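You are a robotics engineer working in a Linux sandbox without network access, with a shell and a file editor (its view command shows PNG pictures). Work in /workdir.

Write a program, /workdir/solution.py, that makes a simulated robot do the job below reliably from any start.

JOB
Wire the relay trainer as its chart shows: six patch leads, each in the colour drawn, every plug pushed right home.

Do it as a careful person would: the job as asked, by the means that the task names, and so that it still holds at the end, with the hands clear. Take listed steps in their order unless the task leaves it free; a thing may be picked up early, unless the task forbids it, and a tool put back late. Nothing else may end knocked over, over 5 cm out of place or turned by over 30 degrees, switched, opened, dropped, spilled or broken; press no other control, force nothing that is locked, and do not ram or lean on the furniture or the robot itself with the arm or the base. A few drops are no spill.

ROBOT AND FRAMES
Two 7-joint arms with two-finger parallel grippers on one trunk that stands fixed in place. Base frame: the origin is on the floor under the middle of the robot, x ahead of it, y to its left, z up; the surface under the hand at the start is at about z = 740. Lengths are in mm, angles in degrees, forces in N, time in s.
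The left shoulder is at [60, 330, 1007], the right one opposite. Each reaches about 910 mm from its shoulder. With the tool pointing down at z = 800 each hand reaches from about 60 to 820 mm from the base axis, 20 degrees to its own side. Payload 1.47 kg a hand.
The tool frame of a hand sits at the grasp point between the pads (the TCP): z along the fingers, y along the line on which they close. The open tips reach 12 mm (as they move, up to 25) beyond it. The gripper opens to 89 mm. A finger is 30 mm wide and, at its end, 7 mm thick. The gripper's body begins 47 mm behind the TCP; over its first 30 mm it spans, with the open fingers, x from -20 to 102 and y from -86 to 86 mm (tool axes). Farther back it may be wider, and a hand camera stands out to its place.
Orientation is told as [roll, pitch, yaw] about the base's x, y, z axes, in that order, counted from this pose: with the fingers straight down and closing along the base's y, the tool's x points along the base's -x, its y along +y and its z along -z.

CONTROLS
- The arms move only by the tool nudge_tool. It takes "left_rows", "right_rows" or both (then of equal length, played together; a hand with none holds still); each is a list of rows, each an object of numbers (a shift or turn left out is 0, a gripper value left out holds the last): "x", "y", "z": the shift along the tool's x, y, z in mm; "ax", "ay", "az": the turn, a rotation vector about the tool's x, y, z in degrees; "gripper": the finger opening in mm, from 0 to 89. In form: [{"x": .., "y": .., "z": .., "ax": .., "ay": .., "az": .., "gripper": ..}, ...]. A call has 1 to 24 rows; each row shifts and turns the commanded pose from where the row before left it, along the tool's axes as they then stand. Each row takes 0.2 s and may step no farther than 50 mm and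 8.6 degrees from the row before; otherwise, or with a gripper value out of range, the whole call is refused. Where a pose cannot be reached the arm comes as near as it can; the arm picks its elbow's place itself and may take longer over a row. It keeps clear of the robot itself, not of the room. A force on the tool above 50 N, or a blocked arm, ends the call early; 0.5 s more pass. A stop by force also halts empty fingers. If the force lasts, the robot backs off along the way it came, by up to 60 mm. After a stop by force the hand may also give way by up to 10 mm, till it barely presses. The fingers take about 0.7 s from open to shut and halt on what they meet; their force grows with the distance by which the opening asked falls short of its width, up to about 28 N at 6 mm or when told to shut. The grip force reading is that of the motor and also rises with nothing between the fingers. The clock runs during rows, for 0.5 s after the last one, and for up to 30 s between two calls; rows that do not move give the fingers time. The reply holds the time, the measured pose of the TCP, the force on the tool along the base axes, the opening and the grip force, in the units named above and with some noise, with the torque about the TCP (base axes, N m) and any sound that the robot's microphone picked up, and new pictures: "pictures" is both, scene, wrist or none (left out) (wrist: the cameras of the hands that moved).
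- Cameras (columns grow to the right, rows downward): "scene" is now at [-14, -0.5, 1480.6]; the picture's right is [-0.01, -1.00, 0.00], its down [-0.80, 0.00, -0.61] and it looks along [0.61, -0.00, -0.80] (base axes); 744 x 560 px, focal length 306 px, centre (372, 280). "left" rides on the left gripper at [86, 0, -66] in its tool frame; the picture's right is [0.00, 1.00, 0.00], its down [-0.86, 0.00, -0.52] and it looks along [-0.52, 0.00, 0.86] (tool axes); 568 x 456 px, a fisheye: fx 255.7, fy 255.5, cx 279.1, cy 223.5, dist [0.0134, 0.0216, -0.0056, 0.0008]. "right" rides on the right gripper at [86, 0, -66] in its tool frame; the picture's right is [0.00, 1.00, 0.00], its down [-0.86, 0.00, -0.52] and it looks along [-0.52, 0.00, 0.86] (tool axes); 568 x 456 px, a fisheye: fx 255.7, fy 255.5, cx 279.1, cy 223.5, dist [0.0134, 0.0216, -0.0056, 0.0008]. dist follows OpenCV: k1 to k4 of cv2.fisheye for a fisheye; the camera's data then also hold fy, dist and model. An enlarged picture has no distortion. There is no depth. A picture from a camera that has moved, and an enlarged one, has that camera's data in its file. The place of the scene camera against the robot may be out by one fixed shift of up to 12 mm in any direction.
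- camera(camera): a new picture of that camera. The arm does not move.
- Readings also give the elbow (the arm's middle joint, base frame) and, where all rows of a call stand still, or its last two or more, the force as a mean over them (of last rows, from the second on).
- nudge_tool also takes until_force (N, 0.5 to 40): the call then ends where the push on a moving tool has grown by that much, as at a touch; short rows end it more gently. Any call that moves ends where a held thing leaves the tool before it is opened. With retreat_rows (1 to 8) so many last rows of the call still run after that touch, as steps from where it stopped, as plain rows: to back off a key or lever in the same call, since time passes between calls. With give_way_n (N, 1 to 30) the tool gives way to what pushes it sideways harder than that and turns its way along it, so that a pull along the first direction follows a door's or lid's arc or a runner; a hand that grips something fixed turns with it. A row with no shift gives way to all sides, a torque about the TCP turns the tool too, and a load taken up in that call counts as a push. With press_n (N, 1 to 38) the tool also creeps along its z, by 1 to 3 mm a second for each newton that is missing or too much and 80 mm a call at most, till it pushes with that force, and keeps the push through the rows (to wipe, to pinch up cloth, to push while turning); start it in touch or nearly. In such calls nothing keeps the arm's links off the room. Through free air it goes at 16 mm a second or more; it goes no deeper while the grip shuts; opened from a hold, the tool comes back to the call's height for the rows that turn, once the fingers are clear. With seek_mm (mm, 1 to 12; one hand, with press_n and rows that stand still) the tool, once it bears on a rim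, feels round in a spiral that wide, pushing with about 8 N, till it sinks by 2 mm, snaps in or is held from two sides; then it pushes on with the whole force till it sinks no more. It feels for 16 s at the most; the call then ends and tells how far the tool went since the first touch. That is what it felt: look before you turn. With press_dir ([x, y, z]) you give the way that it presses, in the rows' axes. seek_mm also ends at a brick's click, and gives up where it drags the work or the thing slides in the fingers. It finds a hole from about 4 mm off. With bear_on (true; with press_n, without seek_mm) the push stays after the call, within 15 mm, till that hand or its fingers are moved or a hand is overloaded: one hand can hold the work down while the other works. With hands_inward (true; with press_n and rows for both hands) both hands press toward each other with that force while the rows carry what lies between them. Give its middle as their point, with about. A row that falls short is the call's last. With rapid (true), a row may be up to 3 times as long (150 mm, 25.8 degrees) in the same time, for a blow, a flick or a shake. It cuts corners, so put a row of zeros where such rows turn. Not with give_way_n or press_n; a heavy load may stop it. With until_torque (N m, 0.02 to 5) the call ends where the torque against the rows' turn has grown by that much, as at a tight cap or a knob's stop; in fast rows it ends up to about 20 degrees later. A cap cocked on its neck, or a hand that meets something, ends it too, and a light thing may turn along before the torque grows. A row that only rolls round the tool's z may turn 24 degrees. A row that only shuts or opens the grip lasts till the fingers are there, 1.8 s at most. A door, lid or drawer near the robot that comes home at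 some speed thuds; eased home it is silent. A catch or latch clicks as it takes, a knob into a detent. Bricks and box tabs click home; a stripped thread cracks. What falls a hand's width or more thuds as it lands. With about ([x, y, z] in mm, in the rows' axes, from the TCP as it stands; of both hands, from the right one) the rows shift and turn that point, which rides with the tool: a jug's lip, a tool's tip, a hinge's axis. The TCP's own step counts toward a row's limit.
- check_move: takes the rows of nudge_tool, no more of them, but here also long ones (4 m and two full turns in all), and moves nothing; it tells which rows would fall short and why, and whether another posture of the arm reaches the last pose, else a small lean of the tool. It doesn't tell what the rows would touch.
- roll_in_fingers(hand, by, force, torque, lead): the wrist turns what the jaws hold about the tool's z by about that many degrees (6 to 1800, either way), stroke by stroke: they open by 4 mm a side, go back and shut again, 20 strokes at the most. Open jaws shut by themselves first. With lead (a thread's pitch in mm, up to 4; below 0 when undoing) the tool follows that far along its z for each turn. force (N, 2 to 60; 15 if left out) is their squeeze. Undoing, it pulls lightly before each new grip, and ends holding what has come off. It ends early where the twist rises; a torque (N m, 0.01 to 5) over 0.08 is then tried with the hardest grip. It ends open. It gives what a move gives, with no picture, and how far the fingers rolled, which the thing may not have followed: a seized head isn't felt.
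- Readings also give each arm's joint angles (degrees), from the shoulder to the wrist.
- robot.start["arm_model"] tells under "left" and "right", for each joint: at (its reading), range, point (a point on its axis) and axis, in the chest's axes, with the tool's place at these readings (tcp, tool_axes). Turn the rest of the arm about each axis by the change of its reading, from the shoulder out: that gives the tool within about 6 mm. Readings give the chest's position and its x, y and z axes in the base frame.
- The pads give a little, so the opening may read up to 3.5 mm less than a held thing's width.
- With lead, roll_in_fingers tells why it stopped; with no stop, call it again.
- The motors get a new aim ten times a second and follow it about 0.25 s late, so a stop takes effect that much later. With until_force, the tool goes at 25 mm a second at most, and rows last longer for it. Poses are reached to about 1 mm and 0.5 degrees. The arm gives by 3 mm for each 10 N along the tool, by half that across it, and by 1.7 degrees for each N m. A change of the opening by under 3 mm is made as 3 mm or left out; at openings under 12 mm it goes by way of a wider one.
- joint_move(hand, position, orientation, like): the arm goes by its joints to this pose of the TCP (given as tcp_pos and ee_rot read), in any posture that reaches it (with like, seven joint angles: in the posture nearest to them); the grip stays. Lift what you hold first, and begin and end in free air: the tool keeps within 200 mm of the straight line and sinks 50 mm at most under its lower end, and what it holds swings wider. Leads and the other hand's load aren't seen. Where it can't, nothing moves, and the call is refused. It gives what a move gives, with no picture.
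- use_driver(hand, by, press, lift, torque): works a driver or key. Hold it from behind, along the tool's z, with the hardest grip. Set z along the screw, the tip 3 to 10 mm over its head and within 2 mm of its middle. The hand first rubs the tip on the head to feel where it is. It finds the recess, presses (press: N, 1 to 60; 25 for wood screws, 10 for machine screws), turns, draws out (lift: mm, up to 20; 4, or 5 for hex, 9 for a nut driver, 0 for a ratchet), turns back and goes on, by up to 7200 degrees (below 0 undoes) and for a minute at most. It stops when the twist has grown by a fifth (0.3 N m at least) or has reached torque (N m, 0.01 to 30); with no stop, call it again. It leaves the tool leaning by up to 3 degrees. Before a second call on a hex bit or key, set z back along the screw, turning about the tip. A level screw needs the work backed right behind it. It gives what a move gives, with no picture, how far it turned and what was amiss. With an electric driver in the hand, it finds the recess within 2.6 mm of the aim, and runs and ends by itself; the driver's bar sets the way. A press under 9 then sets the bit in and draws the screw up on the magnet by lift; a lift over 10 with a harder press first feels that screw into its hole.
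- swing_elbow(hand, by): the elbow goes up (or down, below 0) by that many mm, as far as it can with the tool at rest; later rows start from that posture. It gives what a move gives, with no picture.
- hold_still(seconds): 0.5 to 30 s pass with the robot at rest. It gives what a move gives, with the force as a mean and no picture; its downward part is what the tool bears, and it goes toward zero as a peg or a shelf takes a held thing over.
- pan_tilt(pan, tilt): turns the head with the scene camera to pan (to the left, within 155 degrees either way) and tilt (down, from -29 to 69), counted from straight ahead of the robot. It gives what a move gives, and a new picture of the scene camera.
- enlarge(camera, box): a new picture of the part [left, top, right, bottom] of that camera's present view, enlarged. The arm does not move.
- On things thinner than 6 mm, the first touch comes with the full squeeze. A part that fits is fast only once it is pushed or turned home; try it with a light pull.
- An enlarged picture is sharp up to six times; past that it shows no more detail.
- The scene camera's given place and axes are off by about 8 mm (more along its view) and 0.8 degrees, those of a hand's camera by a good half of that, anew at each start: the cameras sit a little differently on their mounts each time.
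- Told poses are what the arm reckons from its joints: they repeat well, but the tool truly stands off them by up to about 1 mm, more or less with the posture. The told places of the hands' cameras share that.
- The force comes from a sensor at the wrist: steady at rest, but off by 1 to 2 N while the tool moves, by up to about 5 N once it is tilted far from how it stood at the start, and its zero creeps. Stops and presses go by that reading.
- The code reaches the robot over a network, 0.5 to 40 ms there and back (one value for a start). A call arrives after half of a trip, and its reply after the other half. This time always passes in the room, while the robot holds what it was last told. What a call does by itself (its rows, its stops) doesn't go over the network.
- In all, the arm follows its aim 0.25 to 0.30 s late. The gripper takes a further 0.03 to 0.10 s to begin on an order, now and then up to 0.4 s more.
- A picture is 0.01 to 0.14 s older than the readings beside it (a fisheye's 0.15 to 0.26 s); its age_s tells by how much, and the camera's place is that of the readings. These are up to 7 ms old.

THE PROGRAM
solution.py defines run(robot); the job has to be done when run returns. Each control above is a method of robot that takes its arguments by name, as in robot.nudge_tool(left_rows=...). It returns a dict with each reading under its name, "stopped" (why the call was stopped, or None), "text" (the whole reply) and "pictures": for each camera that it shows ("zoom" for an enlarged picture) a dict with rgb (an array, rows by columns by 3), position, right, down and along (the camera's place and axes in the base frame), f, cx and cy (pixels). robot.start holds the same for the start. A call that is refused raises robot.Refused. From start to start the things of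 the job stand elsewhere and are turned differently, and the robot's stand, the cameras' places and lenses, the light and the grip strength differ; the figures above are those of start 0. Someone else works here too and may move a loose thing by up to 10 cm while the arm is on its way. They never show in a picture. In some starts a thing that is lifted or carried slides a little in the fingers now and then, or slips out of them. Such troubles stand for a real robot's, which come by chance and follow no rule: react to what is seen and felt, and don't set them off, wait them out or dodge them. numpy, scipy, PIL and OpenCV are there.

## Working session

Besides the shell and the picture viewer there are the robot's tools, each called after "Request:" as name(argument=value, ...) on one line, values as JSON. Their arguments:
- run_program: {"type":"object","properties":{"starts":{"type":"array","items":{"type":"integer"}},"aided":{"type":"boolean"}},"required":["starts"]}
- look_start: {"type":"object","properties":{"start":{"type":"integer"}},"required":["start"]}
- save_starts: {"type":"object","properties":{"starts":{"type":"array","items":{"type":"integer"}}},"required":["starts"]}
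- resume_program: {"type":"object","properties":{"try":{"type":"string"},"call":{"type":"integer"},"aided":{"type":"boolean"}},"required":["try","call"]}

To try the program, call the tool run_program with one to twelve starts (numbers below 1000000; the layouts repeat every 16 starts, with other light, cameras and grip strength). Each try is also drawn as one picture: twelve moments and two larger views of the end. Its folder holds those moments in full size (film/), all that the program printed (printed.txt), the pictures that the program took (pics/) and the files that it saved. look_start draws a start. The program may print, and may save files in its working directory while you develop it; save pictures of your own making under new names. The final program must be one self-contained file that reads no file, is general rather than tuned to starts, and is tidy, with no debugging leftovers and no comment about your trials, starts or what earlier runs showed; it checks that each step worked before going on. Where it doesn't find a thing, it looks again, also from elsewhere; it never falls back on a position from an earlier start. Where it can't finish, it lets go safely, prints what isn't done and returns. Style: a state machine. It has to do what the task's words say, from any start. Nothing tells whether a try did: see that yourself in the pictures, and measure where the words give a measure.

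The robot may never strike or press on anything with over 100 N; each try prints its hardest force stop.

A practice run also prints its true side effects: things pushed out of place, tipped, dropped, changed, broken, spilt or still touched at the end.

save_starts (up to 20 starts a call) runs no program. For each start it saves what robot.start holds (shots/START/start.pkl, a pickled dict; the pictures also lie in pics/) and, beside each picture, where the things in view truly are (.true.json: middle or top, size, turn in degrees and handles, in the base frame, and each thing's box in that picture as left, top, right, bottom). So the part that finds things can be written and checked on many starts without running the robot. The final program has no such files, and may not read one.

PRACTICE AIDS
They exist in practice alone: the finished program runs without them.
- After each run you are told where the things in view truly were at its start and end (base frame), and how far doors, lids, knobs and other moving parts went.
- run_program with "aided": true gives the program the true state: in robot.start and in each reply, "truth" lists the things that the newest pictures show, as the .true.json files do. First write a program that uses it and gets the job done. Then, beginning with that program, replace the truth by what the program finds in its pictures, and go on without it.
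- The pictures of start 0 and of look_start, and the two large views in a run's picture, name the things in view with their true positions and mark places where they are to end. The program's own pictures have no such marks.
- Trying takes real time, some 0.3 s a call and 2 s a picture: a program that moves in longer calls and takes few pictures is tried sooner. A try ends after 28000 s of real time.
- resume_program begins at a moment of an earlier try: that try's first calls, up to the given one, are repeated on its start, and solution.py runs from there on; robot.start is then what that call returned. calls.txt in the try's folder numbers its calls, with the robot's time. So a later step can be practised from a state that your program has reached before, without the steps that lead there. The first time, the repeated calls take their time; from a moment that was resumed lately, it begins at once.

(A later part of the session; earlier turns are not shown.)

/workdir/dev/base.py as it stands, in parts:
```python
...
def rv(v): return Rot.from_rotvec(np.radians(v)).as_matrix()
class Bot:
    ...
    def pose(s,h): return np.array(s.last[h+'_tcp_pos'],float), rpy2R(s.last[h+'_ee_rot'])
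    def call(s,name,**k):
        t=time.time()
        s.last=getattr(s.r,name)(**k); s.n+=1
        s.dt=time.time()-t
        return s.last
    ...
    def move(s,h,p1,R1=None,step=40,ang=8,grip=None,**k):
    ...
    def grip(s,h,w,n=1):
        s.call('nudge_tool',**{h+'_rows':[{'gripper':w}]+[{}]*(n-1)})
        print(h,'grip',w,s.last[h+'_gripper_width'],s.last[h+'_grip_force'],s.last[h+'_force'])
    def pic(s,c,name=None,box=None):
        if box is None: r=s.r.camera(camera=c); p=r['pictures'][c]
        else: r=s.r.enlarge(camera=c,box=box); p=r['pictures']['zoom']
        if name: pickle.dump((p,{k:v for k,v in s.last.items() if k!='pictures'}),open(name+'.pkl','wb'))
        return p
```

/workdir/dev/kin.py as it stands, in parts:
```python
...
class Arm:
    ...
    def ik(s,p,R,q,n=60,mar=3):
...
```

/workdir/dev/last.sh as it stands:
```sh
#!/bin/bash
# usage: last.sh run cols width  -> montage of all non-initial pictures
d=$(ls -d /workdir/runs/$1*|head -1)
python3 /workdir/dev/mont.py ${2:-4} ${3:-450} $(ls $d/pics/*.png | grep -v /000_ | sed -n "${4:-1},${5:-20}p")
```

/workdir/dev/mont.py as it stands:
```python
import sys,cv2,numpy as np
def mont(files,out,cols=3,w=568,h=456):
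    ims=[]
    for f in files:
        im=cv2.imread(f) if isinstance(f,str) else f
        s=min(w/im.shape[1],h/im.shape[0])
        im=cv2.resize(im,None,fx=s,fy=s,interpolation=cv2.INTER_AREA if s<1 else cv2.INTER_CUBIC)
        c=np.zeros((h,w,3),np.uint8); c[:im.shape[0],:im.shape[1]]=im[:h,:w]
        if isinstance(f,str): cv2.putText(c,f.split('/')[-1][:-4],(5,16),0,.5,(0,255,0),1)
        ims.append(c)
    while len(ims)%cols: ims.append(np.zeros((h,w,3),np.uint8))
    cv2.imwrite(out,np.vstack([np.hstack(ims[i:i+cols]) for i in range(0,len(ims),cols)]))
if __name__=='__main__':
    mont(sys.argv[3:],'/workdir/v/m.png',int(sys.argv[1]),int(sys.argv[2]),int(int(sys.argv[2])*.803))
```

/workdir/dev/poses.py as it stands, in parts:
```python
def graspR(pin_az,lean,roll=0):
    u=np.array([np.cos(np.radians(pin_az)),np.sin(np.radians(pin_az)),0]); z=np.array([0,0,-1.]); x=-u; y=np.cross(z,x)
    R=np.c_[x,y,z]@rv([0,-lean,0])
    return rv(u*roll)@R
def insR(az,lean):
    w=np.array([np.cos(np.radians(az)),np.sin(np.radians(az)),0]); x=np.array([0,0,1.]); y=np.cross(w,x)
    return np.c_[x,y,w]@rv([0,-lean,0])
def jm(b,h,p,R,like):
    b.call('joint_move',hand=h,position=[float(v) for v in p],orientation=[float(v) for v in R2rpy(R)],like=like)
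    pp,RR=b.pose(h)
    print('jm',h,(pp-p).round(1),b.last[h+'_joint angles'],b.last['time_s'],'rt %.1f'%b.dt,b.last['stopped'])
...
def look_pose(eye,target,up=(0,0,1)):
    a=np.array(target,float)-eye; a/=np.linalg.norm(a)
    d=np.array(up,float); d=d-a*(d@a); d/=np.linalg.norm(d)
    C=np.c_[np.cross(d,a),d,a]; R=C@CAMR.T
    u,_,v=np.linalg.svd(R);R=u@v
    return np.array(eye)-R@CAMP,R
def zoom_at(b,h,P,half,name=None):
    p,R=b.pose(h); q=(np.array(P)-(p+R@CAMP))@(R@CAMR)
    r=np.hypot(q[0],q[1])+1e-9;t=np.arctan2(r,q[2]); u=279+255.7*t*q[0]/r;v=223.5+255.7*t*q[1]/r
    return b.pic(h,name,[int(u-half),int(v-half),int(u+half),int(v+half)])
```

```bash
cd /workdir; dev/last.sh 008 5 380; cut -c1-250 runs/008*/printed.txt
```

```text
left move [603.4 182.6 832.4] err [-0.1  0.3  0. ] [0. 0. 0.] F [0.9, 1.5, 1.5] w 12.9 None t 25.8 rt 1.1 q [15.8, 42.0, -0.7, 139.3, 0.0, -71.3, 0.4]
[604.1, 182.8, 830.6] [-0.2, 70.0, 164.6] [1.0, 1.2, 1.4] [-0.02, 0.26, -0.2] 12.9 None ["left joints allow a turn about the tool's z of: [290.0, -290.0]"]
[603.8, 182.8, 829.0] [-0.2, 70.0, 164.6] [0.8, 1.1, 1.4] [0.0, 0.26, -0.18] 12.9 None ["left joints allow a turn about the tool's z of: [290.0, -290.0]"]
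[603.8, 182.9, 827.2] [-0.2, 70.0, 164.7] [0.3, 1.1, 2.4] [-0.03, 0.28, -0.22] 12.9 None ["left joints allow a turn about the tool's z of: [290.0, -290.0]"]
[603.2, 182.2, 824.6] [0.2, 69.9, 165.4] [0.8, 0.8, 1.4] [-0.01, 0.27, -0.16] 12.9 None ["left joints allow a turn about the tool's z of: [290.0, -280.0]"]
[603.2, 182.2, 823.6] [0.1, 70.0, 165.4] [0.3, 0.7, 4.3] [-0.03, 0.25, -0.19] 12.9 None ["left joints allow a turn about the tool's z of: [290.0, -280.0]"]
[603.2, 182.0, 822.6] [0.1, 70.2, 165.4] [-0.3, 1.2, 6.1] [-0.06, 0.23, -0.22] 12.9 None ["left joints allow a turn about the tool's z of: [290.0, -280.0]"]
[603.0, 182.0, 819.6] [0.4, 70.1, 165.5] [0.4, -0.1, 4.8] [-0.07, 0.24, -0.23] 12.9 None ["left joints allow a turn about the tool's z of: [280.0, -280.0]"]
[603.1, 182.0, 817.5] [0.4, 70.1, 165.5] [0.1, 0.2, 5.0] [-0.08, 0.24, -0.26] 12.9 None ["left joints allow a turn about the tool's z of: [280.0, -280.0]"]
[603.0, 182.1, 817.1] [0.4, 70.3, 165.5] [-0.8, 0.5, 7.6] [-0.09, 0.24, -0.27] 12.9 None ["left joints allow a turn about the tool's z of: [280.0, -280.0]"]
[603.1, 182.1, 816.7] [0.4, 70.4, 165.5] [-1.4, 0.6, 9.1] [-0.08, 0.23, -0.26] 12.9 None ["left joints allow a turn about the tool's z of: [280.0, -280.0]"]
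[603.3, 181.9, 816.3] [0.4, 70.6, 165.5] [-2.0, 0.6, 11.0] [-0.08, 0.18, -0.23] 12.9 None ["left joints allow a turn about the tool's z of: [280.0, -280.0]"]
[603.6, 181.8, 815.6] [0.3, 71.0, 165.5] [-3.0, 0.8, 14.1] [-0.11, 0.03, -0.23] 12.9 None ["left joints allow a turn about the tool's z of: [280.0, -280.0]"]
[603.6, 181.8, 815.5] [0.3, 71.2, 165.4] [-4.6, 1.3, 16.8] [-0.12, -0.02, -0.23] 12.9 None ["left joints allow a turn about the tool's z of: [280.0, -280.0]"]
[603.6, 181.7, 815.4] [0.2, 71.5, 165.4] [-5.8, 1.6, 19.8] [-0.12, -0.1, -0.23] 12.9 None ["left joints allow a turn about the tool's z of: [280.0, -280.0]"]
[603.5, 181.7, 815.2] [0.2, 71.8, 165.4] [-6.9, 1.9, 22.7] [-0.13, -0.14, -0.24] 12.9 None ["left joints allow a turn about the tool's z of: [280.0, -280.0]"]
[603.4, 181.7, 815.0] [0.2, 72.1, 165.4] [-8.2, 2.3, 25.7] [-0.14, -0.21, -0.23] 12.9 None ["left joints allow a turn about the tool's z of: [280.0, -280.0]"]
[603.5, 181.8, 814.3] [0.2, 72.4, 165.4] [-9.3, 2.5, 28.1] [-0.16, -0.28, -0.23] 12.9 None ["left joints allow a turn about the tool's z of: [280.0, -280.0]"]
[603.5, 181.5, 813.3] [0.1, 72.5, 165.3] [-9.5, 2.5, 29.2] [-0.16, -0.28, -0.23] 12.9 None ["left joints allow a turn about the tool's z of: [280.0, -280.0]"]
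[603.3, 181.9, 808.1] [-0.1, 71.8, 165.1] [-6.1, 2.3, 25.1] [0.01, -0.03, -0.21] 12.9 None ["left joints allow a turn about the tool's z of: [280.0, -280.0]"]
[603.3, 181.8, 808.0] [0.0, 71.9, 165.2] [-10.0, 3.6, 29.5] [-0.04, -0.04, -0.1] 12.9 None ["left joints allow a turn about the tool's z of: [280.0, -280.0]"]
[603.2, 181.8, 807.8] [0.0, 72.5, 165.3] [-9.2, 2.1, 31.2] [0.03, -0.33, -0.07] 12.9 None ["left joints allow a turn about the tool's z of: [280.0, -280.0]"]
[602.9, 181.8, 807.7] [0.0, 73.0, 165.3] [-8.0, 3.1, 32.9] [0.05, -0.29, -0.13] 12.9 None ["left joints allow a turn about the tool's z of: [280.0, -280.0]"]
[602.9, 181.8, 807.6] [0.0, 73.2, 165.2] [-12.2, 3.4, 37.2] [-0.17, -0.39, -0.3] 12.9 None ["left joints allow a turn about the tool's z of: [280.0, -280.0]"]
[603.0, 181.6, 807.6] [0.0, 73.5, 165.3] [-10.8, 3.4, 40.7] [-0.22, -0.3, -0.26] 12.9 None ["left joints allow a turn about the tool's z of: [280.0, -280.0]"]
```

View /workdir/v/m.png

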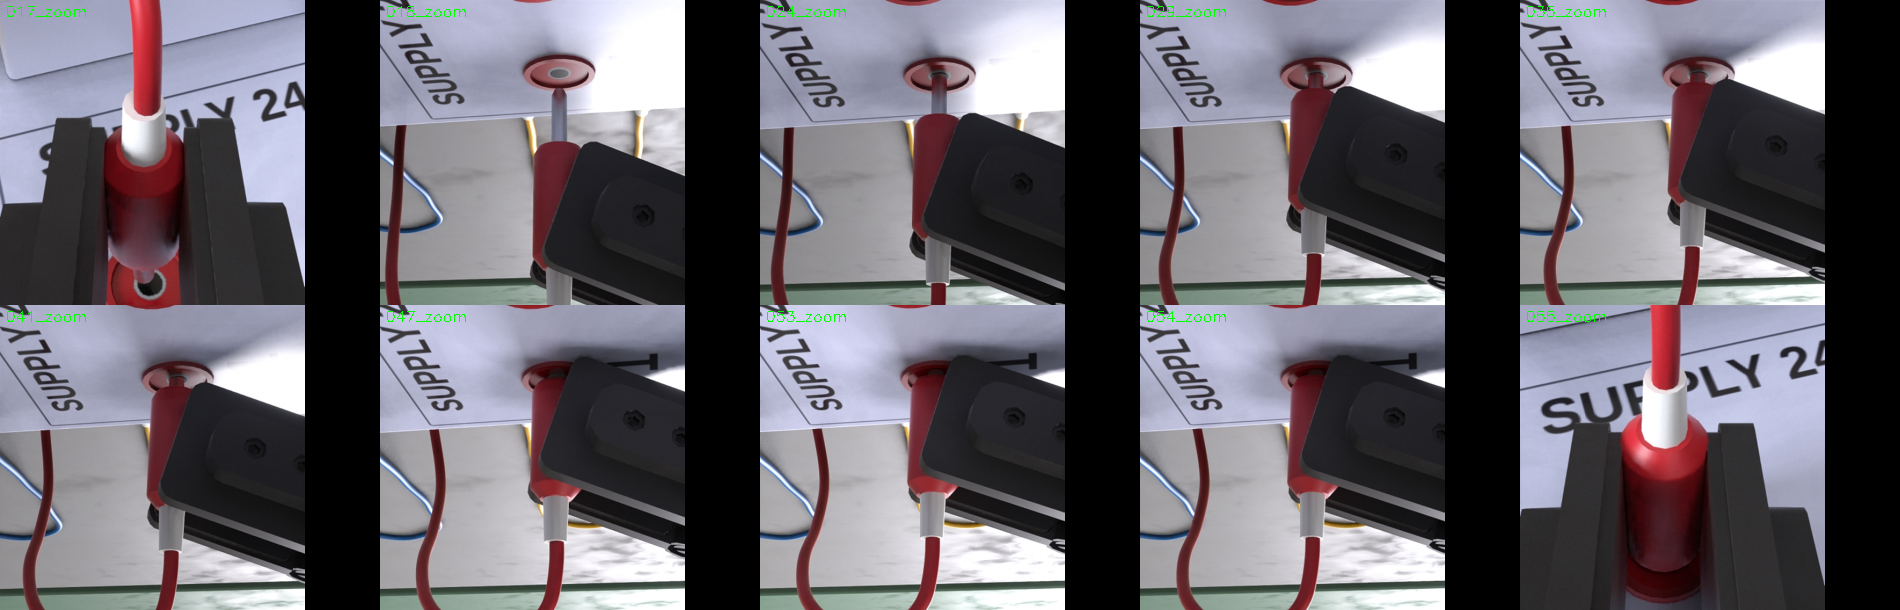

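```bash
cd /workdir; cat >> dev/poses.py <<'EOF'
def rep(b,h,tag=''):
    L=b.last
    print(tag,L[h+'_tcp_pos'],L[h+'_ee_rot'],L[h+'_force'],L[h+'_torque'],L[h+'_gripper_width'],L[h+'_grip_force'],L['stopped'],[l for l in L['text'].split('\n') if not l.startswith(('left_','right_','chest','head','time')) and 'joints allow' not in l])
def push(b,h,F0,fmax,n=30,dz=2):
    R0_=b.pose(h)[1]
    for i in range(n):
        p,R=b.pose(h)
        F=np.array(b.last[h+'_force'])-F0
        d=R.T@np.array([.2*F[0],.3*F[1],-dz]); w=Rot.from_matrix(R.T@R0_).as_rotvec(degrees=True)*.8
        b.call('nudge_tool',**{h+'_rows':[dict(x=d[0],y=d[1],z=d[2],ax=w[0],ay=w[1],az=w[2])]})
        rep(b,h)
        if b.last[h+'_force'][2]-F0[2]>fmax or b.last['stopped']: break
EOF
cat > dev/e4.py <<'EOF'
def run(robot):
    b=Bot(robot)
    np.set_printoptions(precision=1,suppress=True)
    h='left'
    p,R=b.pose(h)
    S=np.array([624,178,788.])
    F0=np.array(b.last['left_force'])
    b.move(h,p+[1.6,-1.8,-12],R)
    push(b,h,F0,24)
    zoom_at(b,'right',S+[0,0,20],35)
    b.pic('left','d2',[230,210,330,310])
EOF
cat dev/base.py dev/poses.py dev/e4.py > solution.py
```

```text
(no output)
```

Request:
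resume_program(try="007_start0", call=10)

```text
start 0: the program ran to its end; ended at 39 s after 21 calls; force stops 0; side effects: trainer is still touched; patch red0 a is still touched; picture: runs/009_start0/film.png
truly, at the start (base frame, mm): red patch lead middle [422.0, 284.0, 743.0]; red plug middle [436.0, 162.0, 746.0], turned 57.0 degrees; red plug middle [482.0, 176.0, 746.0], turned 52.0 degrees; red patch lead middle [643.0, -383.0, 743.0]; red plug middle [640.0, -260.0, 746.0], turned 134.0 degrees; red plug middle [688.0, -268.0, 746.0], turned 12.0 degrees; yellow patch lead middle [629.0, 383.0, 743.0]; yellow plug middle [599.0, 263.0, 746.0], turned 140.0 degrees; yellow plug middle [647.0, 261.0, 746.0], turned 96.0 degrees; yellow patch lead middle [791.0, -301.0, 743.0]; yellow plug middle [811.0, -180.0, 746.0], turned 144.0 degrees; yellow plug middle [856.0, -197.0, 746.0], turned 7.0 degrees; blue patch lead middle [754.0, 401.0, 743.0]; blue plug middle [722.0, 282.0, 746.0], turned 25.0 degrees; blue plug middle [770.0, 279.0, 746.0], turned 111.0 degrees; blue patch lead middle [471.0, -330.0, 743.0]
truly, at the end (base frame, mm): red patch lead middle [625.0, 214.0, 779.0]; red plug middle [624.0, 176.0, 799.0], turned 165.0 degrees; red plug middle [472.0, 193.0, 747.0], turned -76.0 degrees; red patch lead middle [643.0, -383.0, 743.0]; red plug middle [640.0, -260.0, 746.0], turned 134.0 degrees; red plug middle [688.0, -268.0, 746.0], turned 12.0 degrees; yellow patch lead middle [629.0, 383.0, 743.0]; yellow plug middle [599.0, 263.0, 746.0], turned 140.0 degrees; yellow plug middle [647.0, 261.0, 746.0], turned 96.0 degrees; yellow patch lead middle [791.0, -301.0, 743.0]; yellow plug middle [811.0, -180.0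, 746.0], turned 144.0 degrees; yellow plug middle [856.0, -197.0, 746.0], turned 7.0 degrees; blue patch lead middle [754.0, 401.0, 743.0]; blue plug middle [722.0, 282.0, 746.0], turned 25.0 degrees; blue plug middle [770.0, 279.0, 746.0], turned 111.0 degrees; blue patch lead middle [471.0, -330.0, 743.0]
left move [603.1 182.2 826.4] err [ 0.  -0.4  0. ] [0. 0. 0.] F [1.0, 1.3, 1.4] w 12.9 None t 25.8 rt 1.2 q [16.0, 43.3, -0.6, 138.7, 0.2, -71.9, 0.4]
 [603.0, 181.8, 824.8] [-0.2, 70.0, 164.6] [0.6, 1.5, 2.1] [-0.01, 0.29, -0.22] 12.9 27.7 None []
 [602.9, 181.7, 823.7] [-0.3, 70.1, 164.6] [0.7, 1.7, 4.0] [-0.02, 0.25, -0.23] 12.9 28.0 None []
 [603.1, 181.9, 822.5] [-0.3, 70.2, 164.6] [0.0, 1.7, 6.3] [-0.01, 0.25, -0.21] 12.9 27.2 None []
 [603.0, 182.1, 819.8] [0.3, 70.0, 165.1] [0.8, 0.6, 5.0] [-0.06, 0.21, -0.22] 12.9 28.1 None []
 [603.0, 182.0, 817.8] [0.1, 69.9, 165.0] [0.4, 1.5, 5.7] [-0.02, 0.26, -0.21] 12.9 28.4 None []
 [603.1, 182.0, 817.3] [0.1, 70.1, 165.0] [-0.7, 1.9, 7.6] [-0.02, 0.23, -0.21] 12.9 28.2 None []
 [603.2, 182.0, 816.8] [0.1, 70.2, 165.0] [-1.2, 2.0, 9.2] [-0.03, 0.19, -0.2] 12.9 27.8 None []
 [603.2, 182.0, 816.0] [-0.1, 70.4, 164.7] [-0.1, 0.6, 10.6] [-0.06, 0.17, -0.2] 12.9 28.3 None []
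 [603.3, 181.8, 815.5] [-1.0, 70.3, 163.8] [-1.0, 2.1, 12.6] [-0.06, 0.08, -0.22] 12.9 27.8 None []
 [603.6, 181.7, 815.2] [0.1, 70.3, 164.7] [-2.2, 1.7, 15.4] [-0.05, -0.04, -0.25] 12.9 27.9 None []
 [603.5, 181.7, 815.0] [0.3, 70.5, 164.9] [-1.0, 1.4, 16.4] [-0.09, -0.05, -0.22] 12.9 27.5 None []
 [602.4, 181.9, 811.1] [-0.9, 69.6, 164.3] [-0.2, 1.1, 14.4] [-0.09, 0.01, -0.2] 12.9 28.3 None ['heard: snap']
 [602.3, 182.2, 810.8] [-0.2, 70.3, 164.5] [-0.7, 1.6, 16.9] [-0.09, -0.03, -0.21] 12.9 28.0 None []
 [602.3, 182.2, 810.6] [-0.2, 70.5, 164.5] [-2.1, 1.7, 20.8] [-0.1, -0.08, -0.22] 12.9 27.3 None []
 [602.2, 182.1, 809.7] [0.3, 70.1, 164.9] [-3.2, 2.0, 22.3] [-0.12, -0.15, -0.21] 12.9 28.1 None []
 [601.6, 182.0, 808.7] [-0.1, 70.0, 165.0] [-3.7, 2.4, 25.0] [-0.32, 0.06, -0.35] 12.9 27.6 None []
 [601.4, 182.0, 808.5] [0.0, 70.3, 165.1] [0.2, 3.0, 25.3] [-0.23, -0.21, -0.21] 12.9 27.7 None []
 [601.5, 182.2, 808.5] [0.0, 70.3, 164.5] [0.6, -0.2, 26.6] [-0.15, -0.22, -0.26] 12.9 28.3 None []
```

```bash
cd /workdir; dev/last.sh 009 2 568
```

```text
(no output)
```

View /workdir/v/m.png

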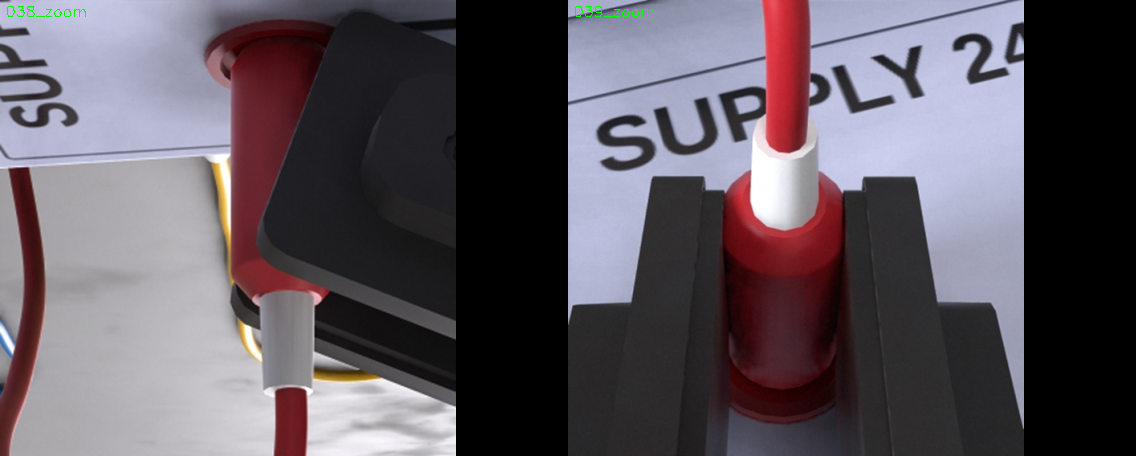

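```bash
cd /workdir; cat > dev/e4.py <<'EOF'
def run(robot):
    b=Bot(robot)
    np.set_printoptions(precision=1,suppress=True)
    h='left'
    p,R=b.pose(h)
    S=np.array([624,178,788.])
    F0=np.array([1,1.3,1.4])
    rep(b,h)
    tip=p+R@[-32.2,0,36.3]
    b.grip(h,24,2)
    rep(b,h)
    sh=tip+[0,0,47.5]
    R=insR(-15,20)
    b.move(h,sh-R@[-15,0,16]+[0,0,4],R,step=15)
    b.grip(h,7.5,1)
    zoom_at(b,'right',S+[0,0,30],40)
    b.pic('left','d2',[230,210,330,310])
    d=R.T@[0,0,-1]
    b.call('nudge_tool',left_rows=[{}]*12,press_n=36,press_dir=[float(v) for v in d],give_way_n=1)
    print(b.last['text'])
    zoom_at(b,'right',S+[0,0,30],40)
    b.pic('left','d2',[230,210,330,310])
EOF
cat dev/base.py dev/poses.py dev/e4.py > solution.py; cat runs/009*/calls.txt | tr '\n' ';'
```

```text
1 5.4 s joint_move;2 6.9 s nudge_tool;3 8.9 s nudge_tool;4 9.6 s nudge_tool;5 11.0 s nudge_tool;6 12.1 s nudge_tool;7 14.6 s joint_move;8 17.6 s joint_move;9 18.8 s nudge_tool;10 25.1 s joint_move;11 25.8 s nudge_tool;12 26.5 s nudge_tool;13 27.3 s nudge_tool;14 28.0 s nudge_tool;15 28.8 s nudge_tool;16 29.5 s nudge_tool;17 30.2 s nudge_tool;18 31.0 s nudge_tool;19 31.7 s nudge_tool;20 32.5 s nudge_tool;21 33.2 s nudge_tool;22 34.0 s nudge_tool;23 34.7 s nudge_tool;24 35.5 s nudge_tool;25 36.2 s nudge_tool;26 36.9 s nudge_tool;27 37.7 s nudge_tool;28 38.4 s nudge_tool;29 39.2 s nudge_tool;30 39.2 s enlarge;31 39.2 s enlarge;
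```

Request:
resume_program(try="009_start0", call=18)

```text
start 0: the program ran to its end; ended at 38 s after 8 calls; force stops 0; side effects: patch red0 a is still touched; patch red0 is still touched; picture: runs/010_start0/film.png
truly, at the start (base frame, mm): red patch lead middle [422.0, 284.0, 743.0]; red plug middle [436.0, 162.0, 746.0], turned 57.0 degrees; red plug middle [482.0, 176.0, 746.0], turned 52.0 degrees; red patch lead middle [643.0, -383.0, 743.0]; red plug middle [640.0, -260.0, 746.0], turned 134.0 degrees; red plug middle [688.0, -268.0, 746.0], turned 12.0 degrees; yellow patch lead middle [629.0, 383.0, 743.0]; yellow plug middle [599.0, 263.0, 746.0], turned 140.0 degrees; yellow plug middle [647.0, 261.0, 746.0], turned 96.0 degrees; yellow patch lead middle [791.0, -301.0, 743.0]; yellow plug middle [811.0, -180.0, 746.0], turned 144.0 degrees; yellow plug middle [856.0, -197.0, 746.0], turned 7.0 degrees; blue patch lead middle [754.0, 401.0, 743.0]; blue plug middle [722.0, 282.0, 746.0], turned 25.0 degrees; blue plug middle [770.0, 279.0, 746.0], turned 111.0 degrees; blue patch lead middle [471.0, -330.0, 743.0]
truly, at the end (base frame, mm): red patch lead middle [626.0, 214.0, 779.0]; red plug middle [624.0, 176.0, 799.0], turned 166.0 degrees; red plug middle [472.0, 193.0, 747.0], turned -75.0 degrees; red patch lead middle [643.0, -383.0, 743.0]; red plug middle [640.0, -260.0, 746.0], turned 134.0 degrees; red plug middle [688.0, -268.0, 746.0], turned 12.0 degrees; yellow patch lead middle [629.0, 383.0, 743.0]; yellow plug middle [599.0, 263.0, 746.0], turned 140.0 degrees; yellow plug middle [647.0, 261.0, 746.0], turned 96.0 degrees; yellow patch lead middle [791.0, -301.0, 743.0]; yellow plug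 middle [811.0, -180.0, 746.0], turned 144.0 degrees; yellow plug middle [856.0, -197.0, 746.0], turned 7.0 degrees; blue patch lead middle [754.0, 401.0, 743.0]; blue plug middle [722.0, 282.0, 746.0], turned 25.0 degrees; blue plug middle [770.0, 279.0, 746.0], turned 111.0 degrees; blue patch lead middle [471.0, -330.0, 743.0]
 [603.4, 181.7, 816.7] [0.1, 70.2, 165.0] [-1.2, 2.0, 9.2] [-0.03, 0.19, -0.2] 12.9 27.4 None []
left grip 24 23.8 0.1 [0.9, 1.3, 1.6]
 [603.4, 181.7, 816.6] [0.1, 70.3, 165.0] [0.9, 1.3, 1.6] [-0.01, 0.28, -0.21] 23.8 0.1 None []
left move [616.3 178.2 845.2] err [-0.1  0.2 -3.4] [ 0.4  0.3 -0.1] F [0.5, 1.7, 1.4] w 23.8 None t 33.7 rt 0.7 q [16.0, 40.4, -0.6, 137.7, 0.4, -67.8, 0.0]
left grip 7.5 5.9 12.7 [1.4, 1.3, 4.7]
time_s: 38.4
left_tcp_pos: [614.9, 178.4, 835.2]
left_ee_rot: [0.0, 74.5, 164.8]
left_force: [-2.5, 1.6, 35.8]
left_mean force: [-1.99, 1.76, 28.88]
left_torque: [-0.06, -0.03, -0.2]
left_gripper_width: 5.9
left_grip_force: 12.9
left_joint angles: [15.7, 46.2, -0.5, 135.0, 0.0, -75.8, 0.4]
left_elbow: [298.8, 262.8, 1172.0]
right_tcp_pos: [612.9, 97.1, 883.4]
right_ee_rot: [-0.1, -38.9, 83.1]
right_force: [-0.1, 0.1, -0.3]
right_mean force: [-0.18, 0.11, -0.43]
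right_torque: [0.03, -0.02, 0.0]
right_gripper_width: 88.9
right_grip_force: 0.2
right_joint angles: [-12.6, 54.4, 57.8, 92.6, -20.3, 29.7, 134.3]
right_elbow: [318.0, -342.0, 1155.0]
left joints allow a turn about the tool's z of: [280.0, -280.0]
chest position: [-0.6, -0.1, 1007.0]
chest axes: [[1.0, 0.0, 0.0008], [0.0, 1.0, 0.0002], [-0.0008, -0.0002, 1.0]]
head pan, tilt: [-0.3, 52.7]
heard: snap
```

```bash
cd /workdir; dev/last.sh 010 4 450
```

```text
(no output)
```

View /workdir/v/m.png

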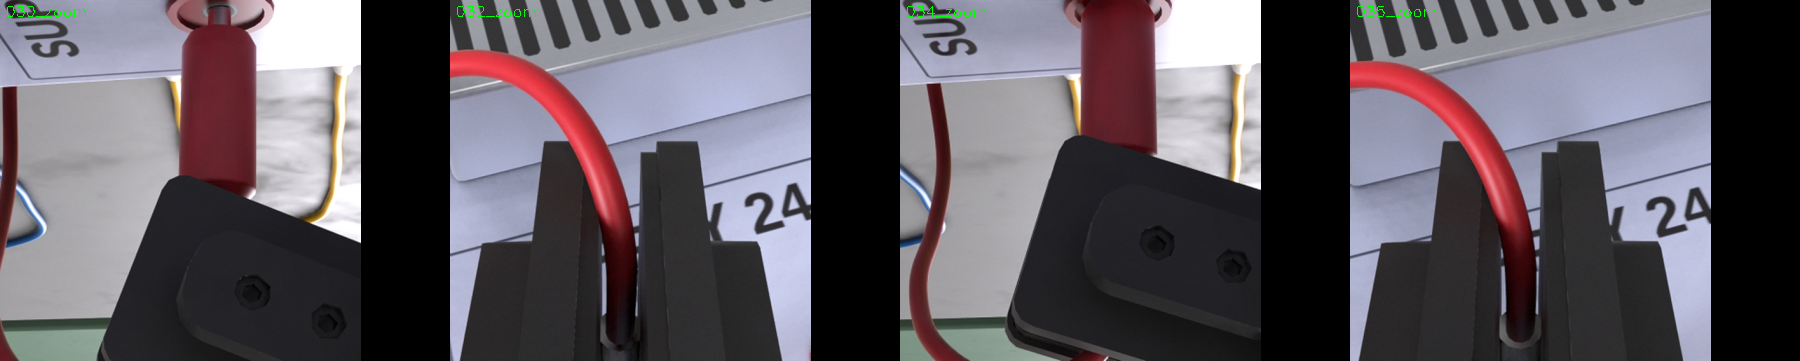

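```bash
cd /workdir; cat > dev/e7.py <<'EOF'
def szoom(b,P,half,name):
    p=b.r.start['pictures']['scene']
    P=np.array(P)-p['position']; u=p['cx']+p['f']*P@p['right']/(P@p['along']);v=p['cy']+p['f']*P@p['down']/(P@p['along'])
    return b.pic('scene',name,[int(u-half),int(v-half),int(u+half),int(v+half)])
def run(robot):
    b=Bot(robot)
    np.set_printoptions(precision=1,suppress=True)
    A={h:Arm(robot.start,h) for h in ('left','right')}
    def jq(h,p,R,like):
        q,e=A[h].ik(np.array(p,float),R,like); print('ik',q,e)
        jm(b,h,np.array(p,float),R,[float(v) for v in q])
    def park(h,s): jq(h,[380,s*600,1000],graspR(180,0),[-40,0,0,120,0,60,-40])
    park('left',1);park('right',-1)
    b.pic('scene','s0')
    szoom(b,[850,26,900],80,'chart')
    szoom(b,[620,26,780],150,'table')
    C=np.array([610,26,786.])
    for h,s in (('left',1),('right',-1)):
        k=0
        for p,R,like in [(C+[0,s*60,130],graspR(0,0),[20,30,0,90,0,60,-150]),(C+[-10,s*110,130],graspR(s*90,0),[20,30,0,90,0,60,-70]),(C+[-90,0,150],graspR(180,0),[20,30,0,90,0,60,20]),(C+[-20,-s*20,110],graspR(-s*90,10),[20,30,0,90,0,60,110]),(C+[-40,s*20,120],insR(-s*25,50),[30,10,0,120,0,0,0]),(C+[-30,s*20,70],insR(-s*25,20),[30,30,0,120,0,-50,0])]:
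            jq(h,p,R,like); b.pic(h,f'c{h}{k}');k+=1
        if h=='left':
            b.grip('left',13,1)
            jq(h,[560,0,950],insR(0,0),[60,30,0,120,0,-70,0])
            szoom(b,[450,0,950],90,'g_top')
            jq(h,[560,200,900],insR(0,0),[20,30,0,140,0,-70,0])
            p,RR=look_pose(np.array([480,-130,900.]),[480,200,900])
            jq('right',p,RR,[-12,54,57,92,-20,29,134])
            b.pic('right','g_side')
            zoom_at(b,'right',[500,200,900],90,'g_sidez')
            b.move('left',[560,200,900],rv([60,0,0])@insR(0,0))
            b.move('left',[560,200,900],rv([-90,0,0])@insR(0,0))
            zoom_at(b,'right',[500,200,900],90,'g_front13')
            b.grip('left',28,1)
            zoom_at(b,'right',[500,200,900],90,'g_front28')
            park('right',-1)
            b.move('left',[560,200,1000])
        park(h,s)
EOF
cat dev/base.py dev/kin.py dev/poses.py dev/e7.py > solution.py
```

```text
(no output)
```

Request:
run_program(starts=[0])

```text
start 0: the program ran to its end; ended at 66 s after 45 calls; force stops 0; side effects: none; picture: runs/011_start0/film.png
truly, at the start (base frame, mm): red patch lead middle [422.0, 284.0, 743.0]; red plug middle [436.0, 162.0, 746.0], turned 57.0 degrees; red plug middle [482.0, 176.0, 746.0], turned 52.0 degrees; red patch lead middle [643.0, -383.0, 743.0]; red plug middle [640.0, -260.0, 746.0], turned 134.0 degrees; red plug middle [688.0, -268.0, 746.0], turned 12.0 degrees; yellow patch lead middle [629.0, 383.0, 743.0]; yellow plug middle [599.0, 263.0, 746.0], turned 140.0 degrees; yellow plug middle [647.0, 261.0, 746.0], turned 96.0 degrees; yellow patch lead middle [791.0, -301.0, 743.0]; yellow plug middle [811.0, -180.0, 746.0], turned 144.0 degrees;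 yellow plug middle [856.0, -197.0, 746.0], turned 7.0 degrees; blue patch lead middle [754.0, 401.0, 743.0]; blue plug middle [722.0, 282.0, 746.0], turned 25.0 degrees; blue plug middle [770.0, 279.0, 746.0], turned 111.0 degrees; blue patch lead middle [471.0, -330.0, 743.0]
truly, at the end (base frame, mm): red patch lead middle [422.0, 284.0, 743.0]; red plug middle [436.0, 162.0, 746.0], turned 57.0 degrees; red plug middle [482.0, 176.0, 746.0], turned 52.0 degrees; red patch lead middle [643.0, -383.0, 743.0]; red plug middle [640.0, -260.0, 746.0], turned 134.0 degrees; red plug middle [688.0, -268.0, 746.0], turned 12.0 degrees; yellow patch lead middle [629.0, 383.0, 743.0]; yellow plug middle [599.0, 263.0, 746.0], turned 140.0 degrees; yellow plug middle [647.0, 261.0, 746.0], turned 96.0 degrees; yellow patch lead middle [791.0, -301.0, 743.0]; yellow plug middle [811.0, -180.0, 746.0], turned 144.0 degrees; yellow plug middle [856.0, -197.0, 746.0], turned 7.0 degrees; blue patch lead middle [754.0, 401.0, 743.0]; blue plug middle [722.0, 282.0, 746.0], turned 25.0 degrees; blue plug middle [770.0, 279.0, 746.0], turned 111.0 degrees; blue patch lead middle [471.0, -330.0, 743.0]
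0.04028168624358581
solution.py:121: UserWarning: Gimbal lock detected. Setting third angle to zero since it is not possible to uniquely determine all angles.
  jm(b,h,np.array(p,float),R,[float(v) for v in q])
jm left [-0.2  0.1  0. ] [57.6, 45.4, -3.9, 115.7, 56.7, -76.9, -14.0] 24.1 rt 1.2 None
ik [ 38.2  46.4 -11.8 142.   29.7 -92.   11.2] 3.8137964336656913
jm left [-0.1 -1.2 -0.3] [39.1, 46.8, -12.5, 141.8, 30.1, -92.5, 11.7] 26.2 rt 1.3 None
ik [-62.8  62.8  87.7 136.1 -15.3  21.1 114.3] 0.0052311993552551185
jm right [-0.6 -0.1  0.6] [-62.9, 63.9, 87.7, 136.2, -17.8, 21.3, 116.1] 30.5 rt 2.6 None
left move [560. 200. 900.] err [0.3 0.5 0.7] [0.2 0.  0.2] F [0.6, 1.5, 1.7] w 12.5 None t 32.7 rt 1.2 q [54.6, 50.4, -27.8, 143.5, 33.5, -86.4, -37.0]
left move [560. 200. 900.] err [0.4 1.8 0.8] [-0.2  0.2 -0.3] F [0.6, 1.2, 1.7] w 12.5 None t 37.8 rt 2.6 q [30.5, 45.5, -4.6, 141.8, 27.0, -94.6, 96.4]
left grip 28 27.7 0.1 [0.6, 1.4, 1.7]
ik [-40.1 -10.9  -0.1 123.1  -0.   67.8 -40.1] 0.05449747990117933
jm right [ 0.2 -0.2  0.4] [-43.0, -10.8, 2.6, 123.0, 0.5, 67.8, -40.5] 42.6 rt 2.1 None
left move [ 560.  200. 1000.] err [-0.9  0.6 -0.7] [0. 0. 0.] F [-0.1, 1.6, 1.6] w 27.7 None t 43.8 rt 0.6 q [31.4, 23.5, -3.8, 149.5, 27.8, -82.7, 88.2]
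ik [-40.1 -10.9  -0.1 123.1  -0.   67.8 -40.2] 0.05433871808751599
jm left [-0.7  0.4  0.1] [-38.6, -10.9, -1.6, 123.2, -0.2, 67.8, -40.2] 47.7 rt 2.2 None
ik [  25.7   32.9    3.5   80.    -2.1   67.2 -150.5] 0.0044517505340322255
jm right [ 0.   0.7 -0.2] [25.0, 33.2, 4.6, 79.6, -2.8, 67.6, -150.0] 50.8 rt 1.7 None
ik [ 23.7  26.2   1.   90.4  -0.5  63.5 -65.2] 0.038793383135242214
jm right [-0.2  0.2 -0.1] [23.3, 26.1, 1.6, 90.6, -0.9, 63.2, -65.0] 53.2 rt 1.2 None
ik [34.4 22.9  4.  92.  -1.7 65.2 38.8] 0.021312495724372493
jm right [0.  0.5 0. ] [36.2, 22.9, 1.9, 91.9, -1.0, 65.2, 38.3] 56.0 rt 1.4 None
ik [ 28.3  34.8   6.1  82.2   5.8  57.8 120.3] 0.008274977429200669
jm right [-0.4 -0.4 -0.3] [29.2, 34.7, 5.0, 82.4, 6.2, 57.8, 120.2] 58.3 rt 1.2 None
ik [ 56.3  16.6 -24.9 127.4 -16.   -2.2  26. ] 0.16835171313741518
jm right [-0.2 -0.2 -0.1] [55.7, 16.5, -24.5, 127.3, -17.5, -2.2, 27.4] 60.9 rt 1.3 None
ik [ 38.2  41.1   0.9 129.2  15.2 -60.7  -3.3] 0.00473471910085165
jm right [ 0.1  0.3 -0.2] [37.7, 41.1, 1.3, 129.2, 15.0, -60.7, -3.6] 62.8 rt 1.0 None
ik [-40.1 -10.9  -0.1 123.1  -0.   67.8 -40.1] 0.05449747990117933
jm right [-0.8 -0.4  0.3] [-39.4, -10.9, -0.8, 123.1, -0.2, 67.8, -39.9] 66.2 rt 1.9 None
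```

```bash
cd /workdir; dev/last.sh 011 5 380; cut -c1-150 runs/011*/printed.txt
```

```text
ik [-40.1 -10.9  -0.1 123.1  -0.   67.8 -40.2] 0.05433871808751599
jm left [ 0.3  0.6 -0.1] [-39.4, -10.7, -0.8, 122.9, 0.0, 67.8, -40.2] 2.8 rt 1.7 None
ik [-40.1 -10.9  -0.1 123.1  -0.   67.8 -40.1] 0.05449747990117933
jm right [-0.2 -0.3 -0.2] [-40.0, -10.9, -0.3, 123.1, 0.1, 67.7, -40.3] 5.7 rt 1.7 None
ik [  21.9   27.9    2.6   87.8   -1.3   64.3 -155.3] 0.03405978671576225
jm left [-0.4 -0.4  0.3] [20.8, 27.9, 3.9, 87.8, -1.9, 64.4, -155.0] 8.8 rt 1.6 None
ik [ 19.8  22.3  -0.1  96.2   0.   61.5 -70.3] 0.024757837730604994
jm left [-0.5  0.  -0.4] [19.2, 22.1, 0.6, 96.6, -0.2, 61.1, -70.0] 11.2 rt 1.4 None
ik [ 30.7  17.    3.1 100.5  -1.   62.6  34.1] 0.008519708080515666
jm left [-0.6 -0.4 -0.1] [30.6, 16.8, 3.3, 100.9, -1.1, 62.2, 34.2] 14.0 rt 1.7 None
ik [ 24.1  29.2   5.6  90.8   7.3  55.4 115. ] 0.11849099067026005
jm left [ 0.3  0.4 -0.1] [24.9, 29.3, 4.7, 90.6, 7.7, 55.6, 114.8] 16.3 rt 1.4 None
ik [ 46.   11.7 -18.4 133.9 -11.   -5.   15.5] 0.036325686658826704
jm left [0.  0.2 0. ] [44.1, 11.7, -17.0, 133.8, -13.4, -5.3, 17.2] 19.0 rt 1.6 None
ik [ 31.9  38.8  -0.4 135.5   6.8 -64.4  -0.5] 0.00980187802083281
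jm left [ 0.3 -0.1 -0.2] [31.3, 38.9, 0.0, 135.5, 6.3, -64.4, -0.5] 21.1 rt 1.3 None
left grip 13 12.5 0.2 [0.9, 1.1, 1.6]
ik [ 57.7  45.6  -4.  115.5  57.  -76.9 -14.2] 0.04028168624358581
solution.py:121: UserWarning: Gimbal lock detected. Setting third angle to zero since it is not possible to uniquely determine all angles.
  jm(b,h,np.array(p,float),R,[float(v) for v in q])
jm left [-0.2  0.1  0. ] [57.6, 45.4, -3.9, 115.7, 56.7, -76.9, -14.0] 24.1 rt 1.2 None
ik [ 38.2  46.4 -11.8 142.   29.7 -92.   11.2] 3.8137964336656913
jm left [-0.1 -1.2 -0.3] [39.1, 46.8, -12.5, 141.8, 30.1, -92.5, 11.7] 26.2 rt 1.3 None
ik [-62.8  62.8  87.7 136.1 -15.3  21.1 114.3] 0.0052311993552551185
jm right [-0.6 -0.1  0.6] [-62.9, 63.9, 87.7, 136.2, -17.8, 21.3, 116.1] 30.5 rt 2.6 None
left move [560. 200. 900.] err [0.3 0.5 0.7] [0.2 0.  0.2] F [0.6, 1.5, 1.7] w 12.5 None t 32.7 rt 1.2 q [54.6, 50.4, -27.8, 143.5, 33.5, -86.4, -37.0
left move [560. 200. 900.] err [0.4 1.8 0.8] [-0.2  0.2 -0.3] F [0.6, 1.2, 1.7] w 12.5 None t 37.8 rt 2.6 q [30.5, 45.5, -4.6, 141.8, 27.0, -94.6, 96.
left grip 28 27.7 0.1 [0.6, 1.4, 1.7]
ik [-40.1 -10.9  -0.1 123.1  -0.   67.8 -40.1] 0.05449747990117933
jm right [ 0.2 -0.2  0.4] [-43.0, -10.8, 2.6, 123.0, 0.5, 67.8, -40.5] 42.6 rt 2.1 None
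left move [ 560.  200. 1000.] err [-0.9  0.6 -0.7] [0. 0. 0.] F [-0.1, 1.6, 1.6] w 27.7 None t 43.8 rt 0.6 q [31.4, 23.5, -3.8, 149.5, 27.8, -82.7, 88
ik [-40.1 -10.9  -0.1 123.1  -0.   67.8 -40.2] 0.05433871808751599
jm left [-0.7  0.4  0.1] [-38.6, -10.9, -1.6, 123.2, -0.2, 67.8, -40.2] 47.7 rt 2.2 None
ik [  25.7   32.9    3.5   80.    -2.1   67.2 -150.5] 0.0044517505340322255
jm right [ 0.   0.7 -0.2] [25.0, 33.2, 4.6, 79.6, -2.8, 67.6, -150.0] 50.8 rt 1.7 None
ik [ 23.7  26.2   1.   90.4  -0.5  63.5 -65.2] 0.038793383135242214
jm right [-0.2  0.2 -0.1] [23.3, 26.1, 1.6, 90.6, -0.9, 63.2, -65.0] 53.2 rt 1.2 None
ik [34.4 22.9  4.  92.  -1.7 65.2 38.8] 0.021312495724372493
jm right [0.  0.5 0. ] [36.2, 22.9, 1.9, 91.9, -1.0, 65.2, 38.3] 56.0 rt 1.4 None
ik [ 28.3  34.8   6.1  82.2   5.8  57.8 120.3] 0.008274977429200669
jm right [-0.4 -0.4 -0.3] [29.2, 34.7, 5.0, 82.4, 6.2, 57.8, 120.2] 58.3 rt 1.2 None
ik [ 56.3  16.6 -24.9 127.4 -16.   -2.2  26. ] 0.16835171313741518
jm right [-0.2 -0.2 -0.1] [55.7, 16.5, -24.5, 127.3, -17.5, -2.2, 27.4] 60.9 rt 1.3 None
ik [ 38.2  41.1   0.9 129.2  15.2 -60.7  -3.3] 0.00473471910085165
jm right [ 0.1  0.3 -0.2] [37.7, 41.1, 1.3, 129.2, 15.0, -60.7, -3.6] 62.8 rt 1.0 None
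ik [-40.1 -10.9  -0.1 123.1  -0.   67.8 -40.1] 0.05449747990117933
jm right [-0.8 -0.4  0.3] [-39.4, -10.9, -0.8, 123.1, -0.2, 67.8, -39.9] 66.2 rt 1.9 None
```

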